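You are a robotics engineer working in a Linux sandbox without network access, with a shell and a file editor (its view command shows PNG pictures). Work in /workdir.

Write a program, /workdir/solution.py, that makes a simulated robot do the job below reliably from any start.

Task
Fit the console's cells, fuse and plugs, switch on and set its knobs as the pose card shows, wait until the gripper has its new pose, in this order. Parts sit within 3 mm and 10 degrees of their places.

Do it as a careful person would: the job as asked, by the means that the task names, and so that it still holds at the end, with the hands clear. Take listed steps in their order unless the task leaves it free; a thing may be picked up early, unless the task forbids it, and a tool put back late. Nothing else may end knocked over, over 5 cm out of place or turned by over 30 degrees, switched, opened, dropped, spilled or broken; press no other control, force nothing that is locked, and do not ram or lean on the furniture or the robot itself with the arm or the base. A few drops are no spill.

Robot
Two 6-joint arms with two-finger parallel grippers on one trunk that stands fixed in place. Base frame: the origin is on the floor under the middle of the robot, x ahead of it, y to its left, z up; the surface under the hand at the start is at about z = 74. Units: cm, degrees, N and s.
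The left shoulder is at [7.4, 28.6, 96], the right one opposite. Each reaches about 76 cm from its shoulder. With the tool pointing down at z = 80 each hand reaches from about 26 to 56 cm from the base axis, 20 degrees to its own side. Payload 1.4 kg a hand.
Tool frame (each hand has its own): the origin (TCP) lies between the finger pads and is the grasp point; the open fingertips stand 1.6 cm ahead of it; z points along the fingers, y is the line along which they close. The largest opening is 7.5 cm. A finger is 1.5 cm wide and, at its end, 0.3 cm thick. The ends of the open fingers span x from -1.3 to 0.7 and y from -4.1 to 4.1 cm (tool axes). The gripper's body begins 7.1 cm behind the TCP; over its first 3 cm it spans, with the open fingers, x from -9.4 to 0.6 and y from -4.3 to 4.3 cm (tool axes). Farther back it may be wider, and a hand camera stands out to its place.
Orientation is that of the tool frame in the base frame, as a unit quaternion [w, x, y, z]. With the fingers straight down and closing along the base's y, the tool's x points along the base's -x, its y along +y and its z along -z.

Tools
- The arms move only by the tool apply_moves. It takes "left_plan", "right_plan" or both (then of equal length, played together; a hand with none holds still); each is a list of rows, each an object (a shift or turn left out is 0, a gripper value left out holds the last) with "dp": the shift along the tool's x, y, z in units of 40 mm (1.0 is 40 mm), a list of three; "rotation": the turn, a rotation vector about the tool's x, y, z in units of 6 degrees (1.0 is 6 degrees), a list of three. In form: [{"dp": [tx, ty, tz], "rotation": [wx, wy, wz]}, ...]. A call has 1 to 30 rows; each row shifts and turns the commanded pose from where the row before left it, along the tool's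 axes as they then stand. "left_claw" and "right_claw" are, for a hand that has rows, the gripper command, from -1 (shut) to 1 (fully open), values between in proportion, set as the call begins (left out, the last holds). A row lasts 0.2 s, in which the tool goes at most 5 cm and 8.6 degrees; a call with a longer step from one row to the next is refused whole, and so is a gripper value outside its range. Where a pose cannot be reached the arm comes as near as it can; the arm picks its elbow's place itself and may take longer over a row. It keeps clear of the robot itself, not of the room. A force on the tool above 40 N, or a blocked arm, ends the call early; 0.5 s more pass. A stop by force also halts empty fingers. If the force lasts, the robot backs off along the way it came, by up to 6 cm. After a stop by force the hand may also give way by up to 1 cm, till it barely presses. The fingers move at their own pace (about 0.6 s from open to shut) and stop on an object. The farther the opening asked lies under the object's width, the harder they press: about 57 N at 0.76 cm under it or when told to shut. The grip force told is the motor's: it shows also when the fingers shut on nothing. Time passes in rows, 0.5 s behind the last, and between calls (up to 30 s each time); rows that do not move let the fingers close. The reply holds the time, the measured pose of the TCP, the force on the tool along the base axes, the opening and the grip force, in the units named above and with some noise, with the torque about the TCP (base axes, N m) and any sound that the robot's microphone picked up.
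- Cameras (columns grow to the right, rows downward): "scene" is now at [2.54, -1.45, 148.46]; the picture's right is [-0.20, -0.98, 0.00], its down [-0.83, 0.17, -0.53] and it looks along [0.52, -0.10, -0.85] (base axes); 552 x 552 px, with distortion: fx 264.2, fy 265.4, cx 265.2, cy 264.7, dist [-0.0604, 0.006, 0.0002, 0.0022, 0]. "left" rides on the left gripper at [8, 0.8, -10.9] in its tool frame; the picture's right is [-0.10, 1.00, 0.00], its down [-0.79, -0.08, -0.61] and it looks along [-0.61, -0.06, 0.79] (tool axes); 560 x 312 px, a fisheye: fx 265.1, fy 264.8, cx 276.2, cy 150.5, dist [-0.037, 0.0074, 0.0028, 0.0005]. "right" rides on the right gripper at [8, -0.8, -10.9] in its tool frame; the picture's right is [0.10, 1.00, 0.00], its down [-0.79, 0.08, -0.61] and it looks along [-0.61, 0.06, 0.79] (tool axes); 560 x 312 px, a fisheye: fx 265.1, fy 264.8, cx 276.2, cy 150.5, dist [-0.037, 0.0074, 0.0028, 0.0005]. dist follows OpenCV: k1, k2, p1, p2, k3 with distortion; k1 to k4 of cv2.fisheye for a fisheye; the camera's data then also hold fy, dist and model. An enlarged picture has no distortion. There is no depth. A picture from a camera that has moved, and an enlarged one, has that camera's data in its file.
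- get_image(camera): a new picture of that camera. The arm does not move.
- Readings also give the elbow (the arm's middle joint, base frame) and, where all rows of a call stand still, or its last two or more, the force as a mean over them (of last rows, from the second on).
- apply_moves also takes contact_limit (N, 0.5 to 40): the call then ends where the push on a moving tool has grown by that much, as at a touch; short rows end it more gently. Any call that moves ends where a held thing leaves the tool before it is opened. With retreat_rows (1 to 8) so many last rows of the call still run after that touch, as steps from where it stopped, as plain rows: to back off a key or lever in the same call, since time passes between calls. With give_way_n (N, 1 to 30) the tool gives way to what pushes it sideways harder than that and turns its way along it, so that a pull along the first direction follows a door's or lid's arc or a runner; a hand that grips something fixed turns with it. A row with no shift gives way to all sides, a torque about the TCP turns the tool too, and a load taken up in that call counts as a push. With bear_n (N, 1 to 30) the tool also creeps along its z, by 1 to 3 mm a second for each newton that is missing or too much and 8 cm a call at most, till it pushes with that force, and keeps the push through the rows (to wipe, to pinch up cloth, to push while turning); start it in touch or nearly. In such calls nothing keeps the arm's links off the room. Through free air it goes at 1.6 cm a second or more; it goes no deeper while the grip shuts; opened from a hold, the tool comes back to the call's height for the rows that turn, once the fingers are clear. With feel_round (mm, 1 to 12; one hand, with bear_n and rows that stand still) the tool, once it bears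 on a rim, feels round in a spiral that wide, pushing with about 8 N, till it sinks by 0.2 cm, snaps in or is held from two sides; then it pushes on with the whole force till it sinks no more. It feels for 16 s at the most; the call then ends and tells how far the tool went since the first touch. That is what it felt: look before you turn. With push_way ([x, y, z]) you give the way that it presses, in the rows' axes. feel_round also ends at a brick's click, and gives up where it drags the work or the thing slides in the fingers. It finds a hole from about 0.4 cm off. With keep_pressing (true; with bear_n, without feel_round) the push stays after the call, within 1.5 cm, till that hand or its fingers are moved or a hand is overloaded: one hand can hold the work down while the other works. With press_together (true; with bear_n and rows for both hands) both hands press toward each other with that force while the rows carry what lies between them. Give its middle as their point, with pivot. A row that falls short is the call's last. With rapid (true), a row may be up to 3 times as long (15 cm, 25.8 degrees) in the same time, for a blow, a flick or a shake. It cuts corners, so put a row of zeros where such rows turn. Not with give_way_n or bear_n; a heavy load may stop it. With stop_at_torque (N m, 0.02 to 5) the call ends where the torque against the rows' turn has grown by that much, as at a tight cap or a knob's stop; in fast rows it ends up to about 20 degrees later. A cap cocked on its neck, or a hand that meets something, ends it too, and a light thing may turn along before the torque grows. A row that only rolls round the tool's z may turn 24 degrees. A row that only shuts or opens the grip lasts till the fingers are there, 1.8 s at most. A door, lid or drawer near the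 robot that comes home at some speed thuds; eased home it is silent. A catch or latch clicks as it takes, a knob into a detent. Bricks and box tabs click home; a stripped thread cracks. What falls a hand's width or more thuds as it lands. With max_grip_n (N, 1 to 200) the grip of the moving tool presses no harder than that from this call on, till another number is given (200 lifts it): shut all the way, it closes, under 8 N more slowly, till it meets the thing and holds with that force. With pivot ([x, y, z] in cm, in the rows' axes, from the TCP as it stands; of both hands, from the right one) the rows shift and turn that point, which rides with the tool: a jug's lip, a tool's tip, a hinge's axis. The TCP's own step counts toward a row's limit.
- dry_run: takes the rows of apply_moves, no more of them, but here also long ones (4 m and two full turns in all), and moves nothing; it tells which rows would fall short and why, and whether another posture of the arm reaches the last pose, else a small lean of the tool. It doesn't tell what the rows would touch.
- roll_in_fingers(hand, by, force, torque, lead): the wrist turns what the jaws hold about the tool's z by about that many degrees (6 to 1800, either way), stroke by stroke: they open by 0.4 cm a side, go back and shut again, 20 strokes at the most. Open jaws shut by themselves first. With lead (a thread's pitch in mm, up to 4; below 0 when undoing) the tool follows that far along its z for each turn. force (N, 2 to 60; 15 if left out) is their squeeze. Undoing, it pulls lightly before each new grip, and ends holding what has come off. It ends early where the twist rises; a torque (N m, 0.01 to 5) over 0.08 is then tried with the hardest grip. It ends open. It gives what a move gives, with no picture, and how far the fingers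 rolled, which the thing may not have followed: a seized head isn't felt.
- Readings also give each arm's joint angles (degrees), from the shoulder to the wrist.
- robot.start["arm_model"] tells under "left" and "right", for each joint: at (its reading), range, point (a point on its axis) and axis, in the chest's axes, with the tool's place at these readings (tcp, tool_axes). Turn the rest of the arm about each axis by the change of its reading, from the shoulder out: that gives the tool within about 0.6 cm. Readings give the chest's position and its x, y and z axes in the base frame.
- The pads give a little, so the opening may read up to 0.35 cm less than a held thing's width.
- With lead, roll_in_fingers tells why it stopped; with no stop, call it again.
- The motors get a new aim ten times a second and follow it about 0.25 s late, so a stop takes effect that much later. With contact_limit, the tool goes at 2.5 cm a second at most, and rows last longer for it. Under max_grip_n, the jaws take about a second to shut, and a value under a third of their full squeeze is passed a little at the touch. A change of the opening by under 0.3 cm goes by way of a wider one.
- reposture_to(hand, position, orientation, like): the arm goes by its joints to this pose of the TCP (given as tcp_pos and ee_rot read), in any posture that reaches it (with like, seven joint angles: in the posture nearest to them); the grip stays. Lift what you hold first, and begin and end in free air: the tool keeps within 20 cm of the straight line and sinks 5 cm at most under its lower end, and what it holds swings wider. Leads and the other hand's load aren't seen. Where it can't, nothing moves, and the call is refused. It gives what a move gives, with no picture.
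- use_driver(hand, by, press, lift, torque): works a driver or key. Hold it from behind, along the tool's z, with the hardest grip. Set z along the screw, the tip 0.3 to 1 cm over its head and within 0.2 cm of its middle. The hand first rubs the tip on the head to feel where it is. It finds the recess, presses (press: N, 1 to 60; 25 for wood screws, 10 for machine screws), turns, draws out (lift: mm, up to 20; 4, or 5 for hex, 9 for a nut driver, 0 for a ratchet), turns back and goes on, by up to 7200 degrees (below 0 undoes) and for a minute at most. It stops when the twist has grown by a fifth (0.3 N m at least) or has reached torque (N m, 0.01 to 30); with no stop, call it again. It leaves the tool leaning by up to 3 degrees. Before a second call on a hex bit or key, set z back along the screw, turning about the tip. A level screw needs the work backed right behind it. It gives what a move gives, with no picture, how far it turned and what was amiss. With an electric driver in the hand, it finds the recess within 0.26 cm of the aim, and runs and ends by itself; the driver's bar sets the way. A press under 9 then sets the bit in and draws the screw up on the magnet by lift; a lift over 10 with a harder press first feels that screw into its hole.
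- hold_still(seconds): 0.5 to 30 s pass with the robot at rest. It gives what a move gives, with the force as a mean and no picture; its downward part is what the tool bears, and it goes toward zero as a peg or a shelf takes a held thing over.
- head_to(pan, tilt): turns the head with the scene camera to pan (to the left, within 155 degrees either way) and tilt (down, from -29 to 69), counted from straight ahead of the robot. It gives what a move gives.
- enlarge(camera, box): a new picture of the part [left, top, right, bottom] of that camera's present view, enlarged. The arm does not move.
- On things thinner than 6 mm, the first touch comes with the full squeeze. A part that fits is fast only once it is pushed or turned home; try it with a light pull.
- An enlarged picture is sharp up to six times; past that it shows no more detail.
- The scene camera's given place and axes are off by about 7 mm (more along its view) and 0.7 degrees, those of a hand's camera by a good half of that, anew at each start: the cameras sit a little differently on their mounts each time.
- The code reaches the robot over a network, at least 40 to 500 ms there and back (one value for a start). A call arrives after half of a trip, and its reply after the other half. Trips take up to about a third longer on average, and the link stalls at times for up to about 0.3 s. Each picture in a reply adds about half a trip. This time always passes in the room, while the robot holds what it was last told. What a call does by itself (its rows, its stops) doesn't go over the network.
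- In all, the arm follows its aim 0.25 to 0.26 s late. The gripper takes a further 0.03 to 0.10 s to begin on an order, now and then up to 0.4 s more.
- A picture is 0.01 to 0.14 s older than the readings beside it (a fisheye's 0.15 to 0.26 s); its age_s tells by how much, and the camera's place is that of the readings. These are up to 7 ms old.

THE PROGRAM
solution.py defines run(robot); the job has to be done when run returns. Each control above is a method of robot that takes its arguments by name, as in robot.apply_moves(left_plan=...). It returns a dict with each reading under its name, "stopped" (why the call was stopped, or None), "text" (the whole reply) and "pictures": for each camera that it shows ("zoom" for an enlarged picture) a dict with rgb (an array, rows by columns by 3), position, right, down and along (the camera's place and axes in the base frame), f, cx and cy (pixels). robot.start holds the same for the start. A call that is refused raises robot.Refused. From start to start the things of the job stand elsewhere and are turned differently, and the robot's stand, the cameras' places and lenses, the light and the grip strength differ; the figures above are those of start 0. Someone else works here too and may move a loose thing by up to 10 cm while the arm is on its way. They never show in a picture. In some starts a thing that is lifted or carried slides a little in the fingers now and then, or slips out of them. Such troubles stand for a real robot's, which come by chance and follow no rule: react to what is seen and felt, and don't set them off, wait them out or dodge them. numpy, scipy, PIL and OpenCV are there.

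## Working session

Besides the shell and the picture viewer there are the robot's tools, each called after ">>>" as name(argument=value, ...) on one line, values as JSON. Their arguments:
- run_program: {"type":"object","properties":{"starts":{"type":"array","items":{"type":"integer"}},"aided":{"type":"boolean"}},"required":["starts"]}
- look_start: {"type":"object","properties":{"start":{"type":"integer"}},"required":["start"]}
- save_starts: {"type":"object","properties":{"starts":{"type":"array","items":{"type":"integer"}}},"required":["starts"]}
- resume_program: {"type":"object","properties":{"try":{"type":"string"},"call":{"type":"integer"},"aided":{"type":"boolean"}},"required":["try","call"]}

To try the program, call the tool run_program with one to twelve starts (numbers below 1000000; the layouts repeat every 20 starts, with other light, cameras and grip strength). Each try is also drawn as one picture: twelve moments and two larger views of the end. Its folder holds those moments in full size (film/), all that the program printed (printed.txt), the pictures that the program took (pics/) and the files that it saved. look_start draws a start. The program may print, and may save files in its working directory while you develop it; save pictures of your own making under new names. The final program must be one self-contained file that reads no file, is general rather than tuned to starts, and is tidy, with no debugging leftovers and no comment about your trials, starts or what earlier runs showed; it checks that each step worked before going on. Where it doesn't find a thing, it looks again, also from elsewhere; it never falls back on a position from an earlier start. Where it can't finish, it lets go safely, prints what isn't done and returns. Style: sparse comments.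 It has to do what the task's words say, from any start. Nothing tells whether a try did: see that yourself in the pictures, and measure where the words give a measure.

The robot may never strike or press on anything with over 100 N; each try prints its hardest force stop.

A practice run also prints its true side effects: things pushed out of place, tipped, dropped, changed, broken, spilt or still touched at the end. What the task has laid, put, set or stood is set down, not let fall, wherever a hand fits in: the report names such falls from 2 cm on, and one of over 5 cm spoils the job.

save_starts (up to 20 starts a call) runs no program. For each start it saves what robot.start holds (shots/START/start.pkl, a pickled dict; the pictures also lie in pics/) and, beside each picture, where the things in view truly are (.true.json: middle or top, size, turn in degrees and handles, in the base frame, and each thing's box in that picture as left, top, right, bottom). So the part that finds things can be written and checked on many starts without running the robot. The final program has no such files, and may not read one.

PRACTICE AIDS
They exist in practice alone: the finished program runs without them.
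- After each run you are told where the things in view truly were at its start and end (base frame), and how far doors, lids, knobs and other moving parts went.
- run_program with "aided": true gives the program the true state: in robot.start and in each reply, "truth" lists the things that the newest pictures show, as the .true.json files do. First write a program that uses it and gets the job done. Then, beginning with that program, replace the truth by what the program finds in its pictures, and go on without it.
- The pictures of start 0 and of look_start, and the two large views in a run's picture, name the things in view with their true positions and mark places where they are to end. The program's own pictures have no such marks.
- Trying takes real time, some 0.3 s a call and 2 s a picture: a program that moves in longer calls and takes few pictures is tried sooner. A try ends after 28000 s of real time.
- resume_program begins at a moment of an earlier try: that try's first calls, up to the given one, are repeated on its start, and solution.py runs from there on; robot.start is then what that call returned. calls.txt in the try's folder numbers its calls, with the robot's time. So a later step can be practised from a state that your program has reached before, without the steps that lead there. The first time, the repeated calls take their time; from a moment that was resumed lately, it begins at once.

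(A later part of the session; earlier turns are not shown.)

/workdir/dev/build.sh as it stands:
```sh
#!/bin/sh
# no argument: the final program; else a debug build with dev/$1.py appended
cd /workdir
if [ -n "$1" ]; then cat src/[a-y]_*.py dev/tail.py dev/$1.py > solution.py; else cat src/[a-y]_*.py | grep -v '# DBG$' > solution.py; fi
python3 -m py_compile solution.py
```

```bash
cd /workdir && mkdir -p keep && dev/build.sh && cp solution.py keep/v1.py && cp -r src keep/src_v1 && grep -v -e nudge -e guide -e odd runs/016_start9/printed.txt | cut -c1-150 | awk '/recheck/{n++; if(n>1)next} !/recheck/{n=0} {print}' | sed -n 1,260p
```

```text
   >> call 4 get_image  ['taken']
card {'red': np.float64(6.0), 'yellow': np.float64(4.962962962962963), 'green': np.float64(8.037037037037036), 'blue': np.float64(7.0)}
   >> call 7 get_image  ['taken']
cell [21.52 -5.93 -2.29] 0.0 0.65
cell [21.46  3.06 -2.3 ] -179.9 0.72
cell [21.52 -1.44 -2.3 ] 0.1 0.72
cell [21.52  7.56 -2.3 ] 0.1 0.71
red plug [ 5.19 10.83 -3.31] 0.3 1.0
yellow plug [13.59 10.82 -3.3 ] 2.8 0.92
green plug [ 0.99 10.84 -3.31] -2.1 0.94
blue plug [ 9.4  10.82 -3.3 ] 0.3 1.0
fuse [-19.52  -3.97  -3.35] -0.3 1.0
calibrate [ 0.22  0.39 -0.67] [-0.22 -0.09  0.05] 0.9865771812080537
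calibrate [ 0.42  0.3  -0.36] [-0.09  0.14 -0.25] 0.9795918367346939
== take cell right lean 3
    recheck cell 108 134 101 134 [ 0.01 -0.01  0.02 -0.04 -0.13  0.59]
held off [ 0.1  -0.01  0.1  -0.01  0.41 -0.08] width 1.28
    recheck cell 76 135 92 127 [ 0.08  0.05  0.08  0.21 -0.93 -0.69]
  down [ 0.13 -0.11 -1.48 -0.22 -0.57  0.14] [0.   0.28 0.2 ]
  down [ 0.1  -0.08 -1.15 -0.22 -0.55  0.11] [ 1.41 -0.3   0.7 ]
  down [-0.08  0.01 -0.59 -0.13 -0.32  0.04] [-1.27  0.86  4.8 ]
  press 6 [-0.09  0.01 -0.44 -0.1  -0.26  0.01] [ 0.52 -0.02  6.94]
   >> call 55 apply_moves  ['heard: snap']
  press 12 [-0.09  0.01 -0.08 -0.05 -0.23  0.01] [ 0.37 -0.14 12.93]
    recheck cell 46 133 52 133 [-0.02  0.05  0.17 -0.03  6.95 -1.48]
after 0.3458646616541353
== take cell right lean 0
    recheck cell 102 135 101 135 [-0.   -0.   -0.   -0.03 -0.05  0.23]
held off [ 0.01  0.02  0.03 -0.18  0.83 -0.14] width 1.28
    recheck cell 81 135 93 129 [ 0.06  0.05  0.09  0.05 -0.82 -0.83]
  down [-0.08  0.   -1.11  0.03  0.12 -0.21] [ 1.13 -0.01  0.7 ]
  down [-0.07  0.01 -0.56 -0.05 -0.01 -0.21] [-1.27 -0.13  2.8 ]
  press 6 [-0.08  0.02 -0.5  -0.03 -0.04 -0.21] [-0.66  0.33  7.16]
   >> call 96 apply_moves  ['heard: snap']
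  press 12 [-0.08  0.01 -0.05 -0.01 -0.04 -0.21] [ 0.03 -0.16 11.73]
    recheck cell 68 135 57 135 [ 0.06 -0.1   0.32 -0.15  7.93  4.75]
after 0.5037037037037037
== take cell right lean 0
    recheck cell 113 134 111 134 [-0.01  0.   -0.02  0.03  0.19  0.43]
held off [-0.02 -0.04 -0.   -0.52  1.23 -0.05] width 1.28
    recheck cell 92 136 92 135 [ 0.11  0.03  0.18 -0.54 -0.84 -0.21]
  down [-0.05  0.07 -0.89  0.12  0.02 -0.09] [ 2.39 -1.15 -1.4 ]
  down [-0.   -0.01 -0.86  0.01 -0.13 -0.02] [ 0.14 -0.57  0.8 ]
  down [-0.01 -0.01 -0.58 -0.02 -0.32 -0.04] [-0.84  1.    2.  ]
  press 6 [-0.02 -0.01 -0.41 -0.11 -0.45  0.01] [ 0.18 -0.38  7.62]
   >> call 133 apply_moves  ['heard: snap']
  press 12 [-0.01  0.02  0.05 -0.   -0.35 -0.  ] [-0.16  0.26 13.17]
    recheck cell 53 134 50 134 [ 0.04 -0.06  0.14 -0.3   3.24  3.  ]
after 0.39552238805970147
== take cell right lean 0
    recheck cell 119 135 111 133 [ 0.18  0.01 -0.27 -0.01  0.87  0.13]
held off [-0.09  0.   -0.13  0.07 -0.15  0.17] width 1.28
    recheck cell 106 139 89 137 [ 0.59  0.08 -0.67 -0.12 -0.51 -1.07]
  down [ 0.09  0.   -0.2   0.01 -0.14  0.31] [ 0.49 -0.64  0.6 ]
  down [ 0.18 -0.02 -0.08  0.04 -0.52  0.2 ] [0. 0. 0.]
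== take cell right lean 0
    recheck cell 129 134 133 134 [ 0.05  0.01  0.13  0.16  1.23 -0.19]
held off [-0.01  0.05  0.03 -0.5   0.09  0.38] width 1.28
    recheck cell 102 135 113 136 [ 0.05  0.02  0.16 -0.    1.01  0.18]
  down [-0.04  0.04 -1.09 -0.29 -0.91 -0.01] [ 1.26 -1.    0.2 ]
  down [ 0.07 -0.01 -0.77  0.   -0.24  0.01] [ 2.04 -0.8   0.7 ]
  down [-0.01  0.01 -0.55 -0.04 -0.23  0.01] [-1.12  0.72  1.3 ]
  press 6 [-0.01  0.02 -0.42 -0.03 -0.29 -0.03] [ 1.11 -0.53  5.12]
   >> call 204 apply_moves  ['heard: snap']
  press 12 [-0.02  0.01  0.06 -0.07 -0.42  0.01] [-0.52  0.44 11.25]
    recheck cell 71 134 49 135 [ 0.04 -0.06  0.14 -0.12  4.22  3.78]
after 0.5298507462686567
== take fuse left lean 30
    recheck fuse 81 104 80 103 [-0.    0.02 -0.01  0.1   0.11  0.44]
held off [-0.09 -0.01 -0.05  0.21  0.34  0.21] width 1.82
    recheck fuse 62 113 66 111 [ 0.01 -0.    0.17 16.34  0.39  0.42]
  down [ 0.    0.04 -0.58 -0.55 -0.04  0.16] [ 0.33 -2.76  1.6 ]
  down [ 0.02  0.04 -0.5  -0.79 -0.18  0.13] [-0.49  1.07  4.1 ]
  press 6 [-0.    0.08 -0.35 -0.62 -0.04  0.13] [ 0.3  -0.11  6.03]
   >> call 244 apply_moves  ['heard: snap']
  press 12 [ 0.02  0.09  0.05 -0.47 -0.01  0.05] [ 0.1   0.46 11.04]
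    recheck fuse 55 106 49 107 [-0.07 -0.5  -0.45  3.52  1.    1.31]
after 0.5188679245283019
== take red plug right lean 39
    recheck red plug 92 92 91 91 [-0.15 -0.03 -0.04 -0.5   0.07 -0.55]
held off [ 0.19  0.05  0.   -0.2   0.46  0.46] width 1.06
    recheck red plug 95 120 99 106 [ -0.28  -0.07  -0.47   0.82 -18.88  -1.66]
  down [ 0.11 -0.06 -1.17 -0.21 -0.87 -0.2 ] [ 0.49 -0.5   1.1 ]
  down [ 0.06 -0.01 -0.67 -0.07 -0.59 -0.17] [ 4.51 -1.46  1.7 ]
  down [ 0.2   0.02 -0.52 -0.13 -1.   -0.22] [0.07 0.21 4.8 ]
  press 6 [ 0.17  0.02 -0.41 -0.02 -0.86 -0.2 ] [ 1.44 -0.3   8.56]
   >> call 286 apply_moves  ['heard: snap']
  press 12 [ 0.07  0.02  0.12  0.04 -0.3  -0.14] [-0.41  0.32 13.32]
   >> call 288 apply_moves stopped in row 3 (right hand): the arm was blocked; the commanded pose is now the measured one ['stopped in row 3 (right ha
    recheck red plug 98 114 97 114 [-0.02  0.   -0.04  0.04 -0.21  0.76]
after 0.8596491228070176
== take yellow plug right lean 30
    recheck yellow plug 104 115 111 117 [ 0.28  0.02  0.18 -0.31 -0.05 -1.12]
held off [ 0.13  0.01  0.1  -0.64  0.26 -0.26] width 1.06
    recheck yellow plug 98 120 105 120 [ 0.1  -0.01  0.03  0.01 -1.15  2.29]
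  down [ 0.16 -0.02 -0.76 -0.26 -0.57 -0.13] [-2.96  1.58  0.7 ]
  down [ 0.2  -0.02 -0.61 -0.25 -0.75 -0.14] [ 2.61 -0.38 -0.3 ]
  down [ 0.19 -0.03 -0.63 -0.34 -0.68 -0.02] [-2.11  0.87  3.  ]
  press 6 [ 0.14 -0.02 -0.53 -0.2  -0.6  -0.02] [0.08 0.05 7.31]
   >> call 329 apply_moves  ['heard: snap']
  press 12 [-0.02 -0.01  0.06 -0.1  -0.14  0.08] [ 0.5  -0.2  10.92]
    recheck yellow plug 86 117 83 117 [ 0.02  0.01  0.02  0.3   0.27 -0.38]
after 0.7350427350427351
== take green plug right lean 24
    recheck green plug 111 114 111 113 [-0.09 -0.03 -0.09 -0.23 -0.1   2.49]
held off [-0.04  0.01 -0.03 -0.52  0.89  0.32] width 1.06
    recheck green plug 66 120 68 120 [ 0.02 -0.04 -0.12 -0.42 -3.74  0.73]
  down [ 0.03 -0.03 -0.72 -0.21 -0.31 -0.13] [-1.97  0.87  0.5 ]
  down [ 0.08 -0.02 -0.56 -0.18 -0.47 -0.21] [-1.76  0.94  2.9 ]
  press 6 [ 0.04 -0.03 -0.48 -0.21 -0.3  -0.2 ] [ 0.94 -0.38  5.51]
   >> call 374 apply_moves  ['heard: snap']
  press 12 [ 0.05 -0.02  0.07 -0.18 -0.21 -0.16] [-1.07 -0.18  9.93]
    recheck green plug 102 115 103 115 [ 0.03  0.01 -0.03 -0.47  0.04  0.64]
after 0.8869565217391304
== take blue plug right lean 18
    recheck blue plug 107 111 111 111 [ 0.05 -0.04  0.06 -0.92 -0.16 -0.17]
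held off [ 0.15  0.04  0.08 -0.16  0.21  0.19] width 1.06
    recheck blue plug 89 120 90 120 [ 0.06 -0.02  0.05 -0.82  0.55  0.54]
  down [-0.04 -0.01 -0.95 -0.07 -0.2  -0.07] [-0.99 -0.27  0.8 ]
  down [ 0.19 -0.01 -0.63 -0.11 -0.8  -0.07] [ 2.19 -0.37  1.7 ]
  down [ 0.21 -0.01 -0.57 -0.21 -1.28  0.02] [-1.21 -0.48  5.5 ]
  press 6 [ 0.19  0.01 -0.53 -0.2  -1.19  0.  ] [ 0.23 -0.26  6.29]
  press 12 [ 0.12  0.02 -0.43 -0.19 -1.07 -0.01] [ 0.    0.31 11.42]
   >> call 415 apply_moves  ['heard: snap']
  press 18 [ 0.04  0.01  0.09 -0.11 -0.59 -0.05] [ 0.4  -0.58 17.19]
    recheck blue plug 96 112 98 114 [ 0.16  0.03  0.12  0.54 -1.38  0.48]
after 0.8571428571428571
== switch
  down [ 0.03 -0.01 -0.21 -0.   -0.02  0.  ] [0.08 0.49 0.9 ]
  down [-0.01 -0.   -0.08  0.   -0.01 -0.  ] [ 2.32 -1.08  1.3 ]
  press [-0.01 -0.   -0.07  0.   -0.01 -0.  ] [-0.    0.39  3.03]
   >> call 438 apply_moves  ['heard: click']
  press [ 0.02 -0.13  0.28 -0.   -0.   -0.  ] [0.41 0.53 5.8 ]
== knob red 1.8888888888888888
  stroke left 55.49999999999999 lean 20
  turned 2.56 [-0.35  0.5   1.4 ] [ 0.02  0.12  0.12  0.49  0.18 55.6 ] [np.float64(3.925925925925926), np.float64(-0.037037037037037035), None, None]
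== knob red 3.962962962962963
  stroke left 55.00000000000001 lean 20
  turned 2.5 [ 2.44 -3.77  0.7 ] [ 0.02  0.07  0.06  0.87  0.12 55.02] [np.float64(6.074074074074074), np.float64(-0.037037037037037035), None, None]
== knob red 6.074074074074074
== knob yellow -0.1111111111111111
  stroke left 69.0 lean 15
  turned 2.56 [ 0.74 -4.18 -0.4 ] [ 0.01  0.03 -0.34  0.38 -0.37 69.08] [np.float64(6.074074074074074), np.float64(2.4074074074074074), None, np.float
== knob yellow 2.4444444444444446
  stroke left 69.0 lean 15
  turned 2.53 [ 0.54 -2.97 -0.6 ] [-0.01 -0.03  0.33 -0.03 -0.13 68.88] [np.float64(6.111111111111111), np.float64(5.111111111111111), None, None]
== knob yellow 5.111111111111111
== knob green 3.962962962962963
  stroke right 54.5 lean 5
  turned 2.5 [-0.27  1.42  1.1 ] [-0.04  0.04  0.11 -0.46 -0.24 53.94] [None, None, np.float64(6.074074074074074), np.float64(1.9259259259259258)]
== knob green 6.0
  stroke right 54.0 lean 5
  turned 2.56 [-5.44  0.12  2.  ] [-0.08  0.09  0.12 -0.4  -0.33 53.92] [None, None, np.float64(8.074074074074074), np.float64(1.9259259259259258)]
== knob green 8.037037037037036
== knob blue 2.0
  stroke right 135.0 lean 0
  turned 2.59 [0.71 0.56 1.7 ] [  0.02  -0.1    0.07  -1.61  -0.97 134.15] [None, None, np.float64(8.074074074074074), np.float64(7.148148148148148)]
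== knob blue 7.074074074074074
wait False
wait 0
wait 0
wait 0
Done.
```

View /workdir/runs/016_start9/film.png

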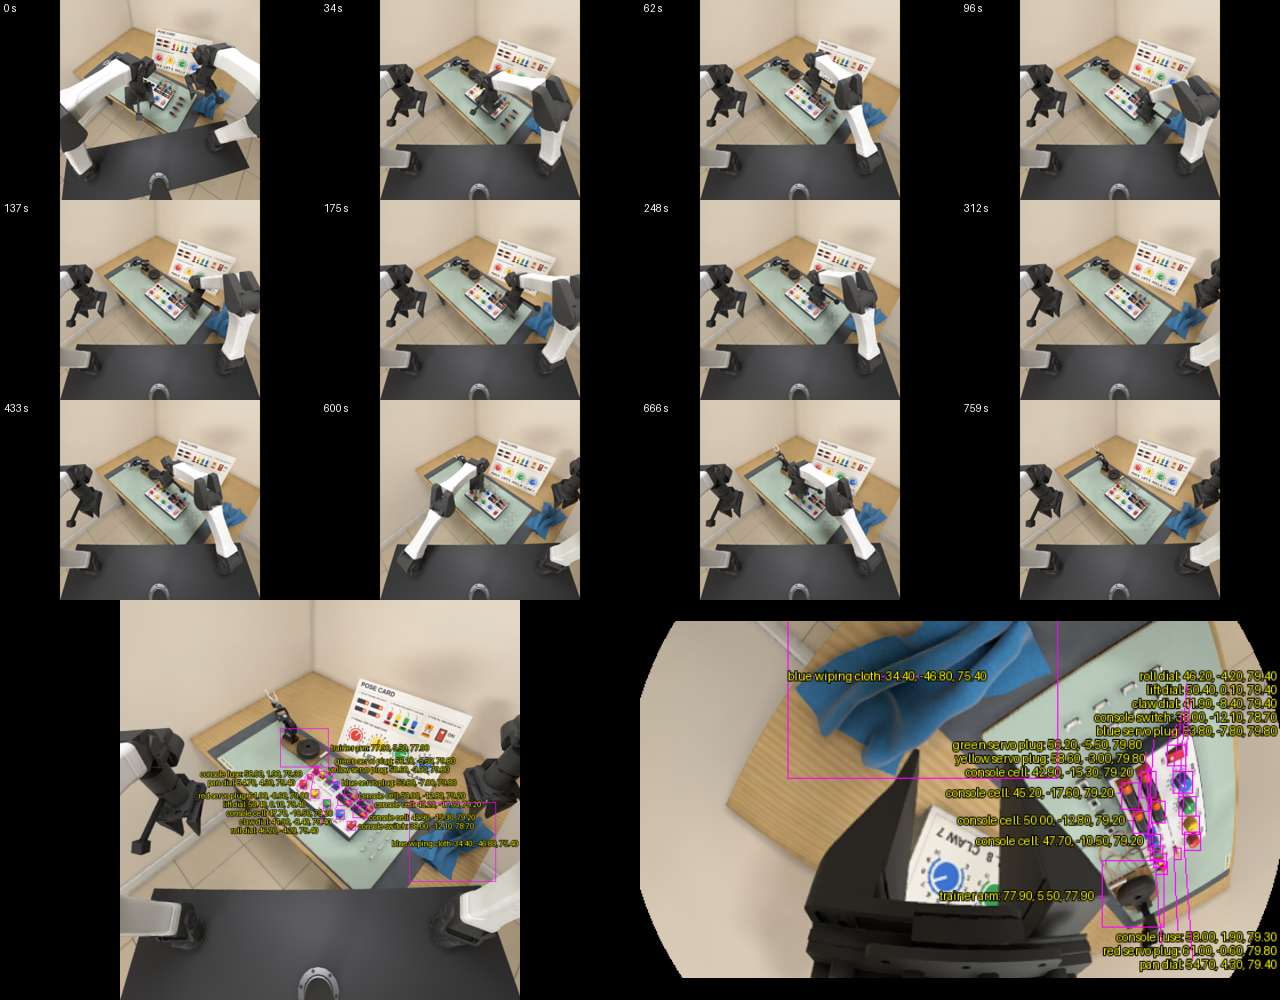

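```bash
cd /workdir && ls . src dev keep runs | head -120 && wc -l src/*.py
```

```text
.:
__pycache__
dev
keep
pics
runs
shots
solution.py
src
start0

dev:
Ts0.pkl
Ts1.pkl
ba.py
build.sh
dbg.py
fitk.py
full.py
kin.py
lib0.py
meas.py
mont.py
t.py
tail.py
vis.py
x1.py
x2.py
x3.py

keep:
src_v1
v1.py

runs:
002_start1
003_start0
004_start0
005_start0
006_start0
007_start1
008_start1
009_start2
010_start3
011_start4
012_start5
013_start6
014_start7
015_start8
016_start9

src:
a_base.py
b_view.py
c_parts.py
d_hand.py
e_job.py
  139 src/a_base.py
  252 src/b_view.py
  231 src/c_parts.py
  283 src/d_hand.py
  325 src/e_job.py
 1230 total
```

```bash
cd /workdir && cat src/a_base.py src/b_view.py
```

```text
"""Fit the servo console's cells, fuse and plugs, switch it on and set its knobs as the pose card shows.

Places are kept in the console's frame: x to its right, y away from its front, z up from its face plate (cm).
"""
from functools import partial
from itertools import product

import cv2
import numpy as np
from numpy.linalg import inv, norm
from scipy.ndimage import gaussian_filter1d
from scipy.spatial.transform import Rotation

# ---------------------------------------------------------------- geometry

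UP = np.array([0., 0., 1.])


def rot(v):
    return Rotation.from_rotvec(v).as_matrix()


def rotvec(T):
    return Rotation.from_matrix(T[:3, :3]).as_rotvec()


def frame(R=np.eye(3), p=(0, 0, 0)):
    T = np.eye(4)
    T[:3, :3], T[:3, 3] = R, p
    return T


def twist(x):
    return frame(rot(x[3:]), x[:3])


def shift(x=0, y=0, z=0):
    return frame(p=(x, y, z))


def turn(axis, degrees):
    return frame(rot(np.eye(3)['xyz'.index(axis)] * np.radians(degrees)))


def apply(T, points):
    return np.asarray(points) @ T[:3, :3].T + T[:3, 3]


def heading(v):
    return np.degrees(np.arctan2(v[1], v[0]))


def wrap(degrees):
    return (degrees + 180) % 360 - 180


def gap(A, B):
    """The shift and turn that take pose A to pose B, along the axes they are given in."""
    return np.r_[B[:3, 3] - A[:3, 3], rotvec(B @ inv(A))]


def moved(T, step):
    return frame(rot(step[3:]) @ T[:3, :3], T[:3, 3] + step[:3])


def spread(cm, degrees):
    return np.diag(np.r_[np.ones(3) * cm, np.ones(3) * np.radians(degrees)] ** 2)


def block(centre, size):
    corners = [[x, y, z] for x in (-.5, .5) for y in (-.5, .5) for z in (-.5, .5)]
    return np.array(centre) + np.array(corners) * size


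def ring(centre, radius, count=24):
    a = np.linspace(0, 2 * np.pi, count, endpoint=False)
    return np.array(centre) + radius * np.c_[np.cos(a), np.sin(a), 0 * a]


def rod(x0, x1, radius):
    return np.r_[ring((0, 0, x0), radius), ring((0, 0, x1), radius)][:, ::-1]


# ---------------------------------------------------------------- what the things look like

COLOURS = ('red', 'yellow', 'green', 'blue')
HUE = dict(red=0, orange=17, amber=27, yellow=46, green=137, blue=218)
PAINT = dict(red=(.85, .22, .22), yellow=(1, .8, .2), green=(.22, .68, .33), blue=(.2, .42, .9), dark=(.25, .29, .34))

PLATE = (14.505, 7.205)
MAT_Z = -3.4
KNOBS = {c: (-11.2 + 6 * i, -3.4) for i, c in enumerate(COLOURS)}
KNOB_RADIUS, KNOB_TOP = 1.27, 2.1
DIAL_ZERO, DIAL_STEP = 225, 27
SOCKETS = {c: (-12.2 + 3.4 * i, 4.6) for i, c in enumerate(COLOURS)}
BAYS = ((4.2, 5.4), (4.2, 2.1), (11, 5.4), (11, 2.1))
HOLDER = (-11.8, .8)
SWITCH = (12.2, -3.6)

SOLIDS = ([(c, np.r_[ring((*p, 0), KNOB_RADIUS), ring((*p, KNOB_TOP), KNOB_RADIUS)]) for c, p in KNOBS.items()]
          + [('dark', block((*p, .45), (1.88, 1.36, .9))) for p in SOCKETS.values()]
          + [('dark', block((*p, .7), (5.9, 2.1, 1.4))) for p in BAYS]
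          + [('orange', block((*HOLDER, .33), (2.08, .76, .65))), ('red', block((*SWITCH, .4), (1.8, 2.6, .8)))])

# One finger in the tool's axes, y counted outward from its pad.
FINGERTIP = np.array([(.65, .01, 1.6), (.65, .29, 1.6), (-.45, .01, 1.6), (.69, .54, 0), (-1.88, .01, 0)])
FINGER = np.r_[FINGERTIP, [(1.1, 0, -5.5), (1.1, 2.6, -5.5), (-6, 0, -4), (-6, 2.6, -4)]]
PALM = block((-4.4, 0, -9), (10, 11.5, 4.4))
TIP = 1.6


def printed_edges():
    """Points on the edges of the plate's print, their normals toward the white, and the paint behind them."""
    edges = []

    def rectangle(centre, half, counts, paint, side=1):
        for axis in (0, 1):
            for sign in (-1, 1):
                out, along = sign * np.eye(3)[axis], np.eye(3)[1 - axis]
                for k in np.linspace(-1, 1, counts[1 - axis]) * (half[1 - axis] - .2):
                    edges.append((centre + out * half[axis] + along * k, side * out, PAINT[paint]))

    rectangle((0, 0, -.017), PLATE, (60, 30), 'dark', -1)
    rectangle((*SWITCH, .03), (1.1, 1.5), (6, 8), 'dark')
    for c in COLOURS:
        rectangle((*SOCKETS[c], 0), (1.4, 1.2), (8, 8), c)
        for a in np.radians([DIAL_ZERO - DIAL_STEP * (k + d) for k in range(10) for d in (1 / 3, 2 / 3)]):
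            out = np.array([np.cos(a), np.sin(a), 0])
            edges += [((*KNOBS[c], 0) + r * out, s * out, PAINT[c]) for r, s in ((1.803, 1), (1.597, -1))]
    return [np.array(column) for column in zip(*edges)]


PRINT = printed_edges()


class Trouble(Exception):
    pass


# ---------------------------------------------------------------- pictures

def fill(image, points, value):
    cv2.fillConvexPoly(image, cv2.convexHull(np.round(np.clip(points, -5000, 5000) * 8).astype('i4')), value, shift=3)


def ramp(x, low, high):
    return np.clip((x - low) / (high - low), 0, 1)


def classes(rgb):
    """How much each pixel (white is about 1) belongs to each colour."""
    hue, sat, val = cv2.split(cv2.cvtColor(rgb.astype('f4'), cv2.COLOR_RGB2HSV))
    vivid = ramp(sat, .35, .5) * ramp(val, .1, .16)
    found = {c: ramp(np.abs(wrap(hue - a)) / (22 if a > 90 else 10), 1.5, .5) * vivid for c, a in HUE.items()}
    found['white'] = ramp(sat, .3, .2) * ramp(val, .35, .6)
    found['dark'] = ramp(val, .45, .3) * ramp(sat, .55, .45)
    return found


def darkness(rgb):
    return -2 * np.log(rgb.min(-1) + .04)


class View:
    """An enlarged picture. Its pose T takes the console's frame to the camera's."""

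    def __init__(self, picture):
        self.rgb = cv2.GaussianBlur(picture['rgb'].astype('f4'), (0, 0), .7)
        self.rgb /= np.percentile(self.rgb.min(2), 97) + 1
        self.f, self.centre = picture['f'], np.array([picture['cx'], picture['cy']]) - .5
        axes = np.c_[picture['right'], picture['down'], picture['along']]
        self.told = frame(Rotation.from_matrix(axes).as_matrix(), picture['position'])
        self.size = np.array(self.rgb.shape[1::-1])
        self.hidden = np.zeros(self.rgb.shape[:2], 'u1')
        self.T = None

    def project(self, T, points):
        p = apply(T, points)
        return p[..., :2] / np.maximum(p[..., 2:], .5) * self.f + self.centre

    def sample(self, pixels, image=None):
        x, y = np.moveaxis(pixels.astype('f4'), -1, 0)
        return cv2.remap(self.rgb if image is None else image, x, y, cv2.INTER_LINEAR, borderMode=cv2.BORDER_REPLICATE)

    def cover(self, T, solids, margin=2):
        mask = np.zeros_like(self.hidden)
        for solid in solids:
            if apply(T, solid)[:, 2].min() > 1:
                fill(mask, self.project(T, solid), 1)
        return cv2.dilate(mask, np.ones((2 * margin + 1,) * 2, 'u1'))

    def shows(self, pixels, mask=0):
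        grid = np.atleast_3d(pixels.T).T
        free = self.sample(grid, self.hidden | mask).reshape(pixels.shape[:-1]) == 0
        return free & (pixels > 3).all(-1) & (pixels < self.size - 4).all(-1)

    def frames(self, T):
        return 5 < T[2, 3] < 30 and (np.abs(self.project(T, (0, 0, 0)) - self.size / 2) < self.size * .55).all()

    def from_above(self, T, half, step):
        """The plane z = 0 of frame T as a map (columns along x, rows along y), and where it is in view."""
        x, y = np.meshgrid(*[np.arange(-round(h / step), round(h / step) + 1) * step for h in half])
        pixels = self.project(T, np.dstack([x, y, 0 * x]))
        blur = step * self.f / max(T[2, 3], 5) / 2.5
        return self.sample(pixels, cv2.GaussianBlur(self.rgb, (0, 0), blur)), self.shows(pixels)

    def balance(self):
        """Take the plate for white."""
        rgb, seen = self.from_above(self.T, PLATE, .25)
        rgb = rgb[seen & (rgb.min(2) > .7 * rgb.max(2))]
        if len(rgb) > 200 and np.percentile(rgb.mean(1), 70) > .6:
            self.rgb /= np.median(rgb[rgb.sum(1) >= np.percentile(rgb.sum(1), 70)], 0)


class Fit:
    """Refines x in the pose A @ twist(x) @ B, from the prior (x, cov), on the edges that find() gives."""

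    def __init__(self, view, find, A, B, cov, reaches, x=np.zeros(6), start=None):
        prior, mean = inv(cov), x
        x = mean if start is None else start
        for reach in reaches:
            points, normals, seen, self.tried = find(view, A @ twist(x) @ B, reach)
            for cut in (reach, reach / 2, max(reach / 4, .7)):
                middle = apply(twist(x) @ B, points)
                p = apply(A, middle)
                miss = ((seen - view.project(A, middle)) * normals).sum(1)
                d = np.c_[normals, -(normals * p[:, :2]).sum(1) / p[:, 2]] * (view.f / p[:, 2:]) @ A[:3, :3]
                J = np.c_[d, np.cross(middle - x[:3], d)]
                weight = 2 / (1 + (miss / cut) ** 2) ** 2
                self.cov = inv(prior + J.T @ (J * weight[:, None]))
                x = x + self.cov @ (J.T @ (weight * miss) - prior @ (x - mean))
        self.x, self.T = x, A @ twist(x) @ B
        self.hits = int((np.abs(miss) < 1.2).sum())
        self.share = self.hits / max(self.tried, 1)


def steepest(score, slope, steps):
    """Where each row of slope peaks near the best of score."""
    rows = np.arange(len(score))
    j = np.clip(score.argmax(1), 3, score.shape[1] - 4)
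    best = score[rows, j]
    j = j + np.array([slope[rows, j + d] for d in range(-2, 3)]).argmax(0) - 2
    left, mid, right = (slope[rows, j + d] for d in (-1, 0, 1))
    return steps[j] + .5 * np.clip(.5 * (left - right) / np.minimum(left - 2 * mid + right, -1e-6), -1, 1), best


NO_EDGES = np.zeros((0, 3)), np.zeros((0, 2)), np.zeros((0, 2)), 0


def print_edges(view, T, reach):
    points, outward, paint = PRINT
    at = view.project(T, points)
    normals = (view.project(T, points + .01 * np.cross(outward, UP)) - at)[:, ::-1] * (1, -1)
    normals /= norm(normals, axis=1, keepdims=True) + 1e-9
    scale = ((view.project(T, points + .01 * outward) - at) * normals).sum(1) * 100
    normals *= np.sign(scale)[:, None]
    ok = view.shows(at, view.cover(T, [s for _, s in SOLIDS])) & (apply(T, points)[:, 2] > 2) & (np.abs(scale) > 7)
    if not ok.any():
        return NO_EDGES
    points, normals, at, paint = points[ok], normals[ok], at[ok], paint[ok, None]
    steps = np.arange(-reach - 3, reach + 3.1, .5)
    line = view.sample(at[:, None] + steps[:, None] * normals[:, None]) + .03
    white = line[:, 8:]
    got, want = np.log(line[:, :-8] / white), np.log(paint)
    alike = (got * want).sum(2) / (norm(got, axis=2) * norm(want, axis=2) + 1e-6)
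    neutral = np.exp(-(np.log(white.max(2) / white.min(2)) / .5) ** 2)
    slope = ((line[:, 6:-2] - line[:, 2:-6]) * (1 - paint)).sum(2) / ((1 - paint) ** 2).sum(2)
    slope /= white.mean(2).max(1, keepdims=True)
    offset, score = steepest(slope * ramp(alike, .8, .92) * neutral, slope, steps[4:-4])
    ok = score > .12
    return points[ok], normals[ok], (at + offset[:, None] * normals)[ok], len(ok)


def contour(view, T, solid):
    """Points along the outline of a convex solid, and their outward normals in the picture."""
    at = view.project(T, solid)
    hull = cv2.convexHull(at.astype('f4'), returnPoints=False)[:, 0]
    hull = np.r_[hull, hull[0]]
    sides = np.diff(at[hull], axis=0)
    run = np.r_[0, np.cumsum(norm(sides, axis=1))]
    marks = np.arange(1, run[-1], max(2, run[-1] / 120))
    side = np.searchsorted(run, marks) - 1
    return np.array([np.interp(marks, run, c) for c in solid[hull].T]).T, sides[side, ::-1] * (1, -1) / np.diff(run)[side, None]


def locate(view, T, reach, points, normals, member, keep=True):
    """Where, near these points, the pixels that member() knows come to an end."""
    at = view.project(T, points)
    ok = view.shows(at) & keep if len(at) else []
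    if not np.any(ok):
        return NO_EDGES
    points, normals, at = points[ok], normals[ok], at[ok]
    span = 4 + int(view.f / 400)
    steps = np.arange(-2 * reach - span - 2, 2 * reach + span + 2.1) / 2
    line = view.sample(at[:, None] + steps[:, None] * normals[:, None])
    inside, outside = line[:, :-2 * span], line[:, 2 * span:]
    slope = norm(line[:, span + 2:2 - span] - line[:, span - 2:-2 - span], axis=2)
    drop = np.clip(member(inside) - member(outside), 0, 1)
    offset, score = steepest(slope * drop ** 2 / (inside + outside + .05).mean(2), slope, steps[span:-span])
    ok = score > .04
    return points[ok], normals[ok], (at + offset[:, None] * normals)[ok], len(ok)


def joined(edges):
    *columns, tried = zip(*edges)
    return (*map(np.concatenate, columns), sum(tried))


def draw_console(project, shape, names, T):
    """A label picture of the console as T and project() show it."""
    labels = np.full(shape, -1, 'f4')
    flat = [('white', block((x, 0, 0), (1, 2 * PLATE[1], 0))) for x in np.linspace(-14, 14, 30)]
    flat += [(c, block((*p, 0), (2.8, 2.4, 0))) for c, p in SOCKETS.items()]
    for colour, solid in flat + sorted(SOLIDS, key=lambda s: -norm(apply(T, s[1]).mean(0))):
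        if apply(T, solid)[:, 2].min() > 1:
            fill(labels, project(solid), names.index(colour))
    return [(labels == i).astype('f4') for i in range(len(names))]


def evidence(rgb, seen):
    found = classes(rgb)
    del found['amber']
    layers = np.array([m * seen * dict(white=.3, dark=.15).get(c, 1) for c, m in found.items()], 'f4')
    return list(found), 1.5 * layers - .5 * layers[:-1].sum(0)


def match_console(view, T):
    """Where the console lies when T may be some degrees off, as an edge finder of matched points."""
    k = 7
    pad = int(.16 * view.f / k)
    small = [cv2.resize(i.astype('f4'), tuple(view.size // k), interpolation=cv2.INTER_AREA) for i in (view.rgb, 1 - view.hidden)]
    names, layers = evidence(*small)
    size = view.size // k + 2 * pad
    model = draw_console(lambda p: (view.project(T, p) + .5) / k - .5 + pad, size[::-1], names, T)
    best = -np.inf, None, None
    for angle in (-6, -3, 0, 3, 6):
        for scale in (.86, .93, 1, 1.07, 1.15):
            warp = cv2.getRotationMatrix2D(tuple(size / 2), angle, scale)
            score = sum(cv2.matchTemplate(cv2.warpAffine(m, warp, tuple(size)), seen, cv2.TM_CCORR)
                        for m, seen in zip(model, layers)) / scale ** .5
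            _, top, _, corner = cv2.minMaxLoc(score)
            if top > best[0]:
                best = top, warp, corner
    _, warp, corner = best
    points = np.array([(x, y, .5) for x in range(-14, 15, 2) for y in range(-7, 8, 2)])
    at = view.project(T, points)
    ok = (at > -20).all(1) & (at < view.size + 20).all(1) & (apply(T, points)[:, 2] > 2)
    seen = (((at[ok] + .5) / k - .5 + pad) @ warp[:, :2].T + warp[:, 2] - corner + .5) * k - .5
    edges = np.r_[points[ok], points[ok]], np.repeat(np.eye(2), ok.sum(), 0) / 20, np.r_[seen, seen], 1
    return lambda *_: edges


def track_console(view, A, B, cov, x=np.zeros(6), landmarks=()):
    """The fit of the console's print, and of the parts known to stand round it, in a view; or None."""
    def find(view, T, reach):
        found = [print_edges(view, T, reach)]
        for part in landmarks:
            if view.frames(T @ part.T):
                points, normals, seen, tried = part.edges(view, T @ part.T, reach, landmarks)
                found.append((apply(part.T, points), normals * .6, seen, tried))
        return joined(found)

    reaches = 14, 10, 6, 4, 2, 2
    fit = Fit(view, find, A, B, cov, reaches, x)
    if fit.share < .75:
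        rough = Fit(view, match_console(view, A @ twist(x) @ B), A, B, cov + spread(.5, 2), (20, 20), x)
        others = [Fit(view, find, A, B, cov, reaches, x, rough.x), Fit(view, find, A, B, cov, (36, 24) + reaches, x)]
        fit = max([fit] + others, key=lambda f: f.hits * (1.2 if f is fit else 1))
    return fit if fit.hits >= 25 and fit.share > .6 else None


def search_console(view, height):
    """Likely poses of the console in the base frame, best first, from a wide view of the table."""
    step, middle, half = .5, np.array([45, 0, height]), (45, 65)
    names, layers = evidence(*view.from_above(inv(view.told) @ frame(p=middle), half, step))
    found = []
    for angle in range(0, 360, 5):
        R = turn('z', angle)
        model = draw_console(lambda p: apply(R, p)[:, :2] / step + 33, (67, 67), names, shift(z=99) @ turn('x', 180))
        score = sum(cv2.matchTemplate(seen, m, cv2.TM_CCORR) for m, seen in zip(model, layers))
        for _ in range(2):
            _, top, _, corner = cv2.minMaxLoc(score)
            found.append((top, frame(R[:3, :3], middle + [*(np.add(corner, 33) * step - half), 0])))
            cv2.circle(score, corner, 24, -1e6, -1)
    poses = []
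    for _, T in sorted(found, key=lambda f: -f[0]):
        if all(norm(T[:3, 3] - other[:3, 3]) > 10 for other in poses):
            poses.append(T)
    return poses[:4]
```

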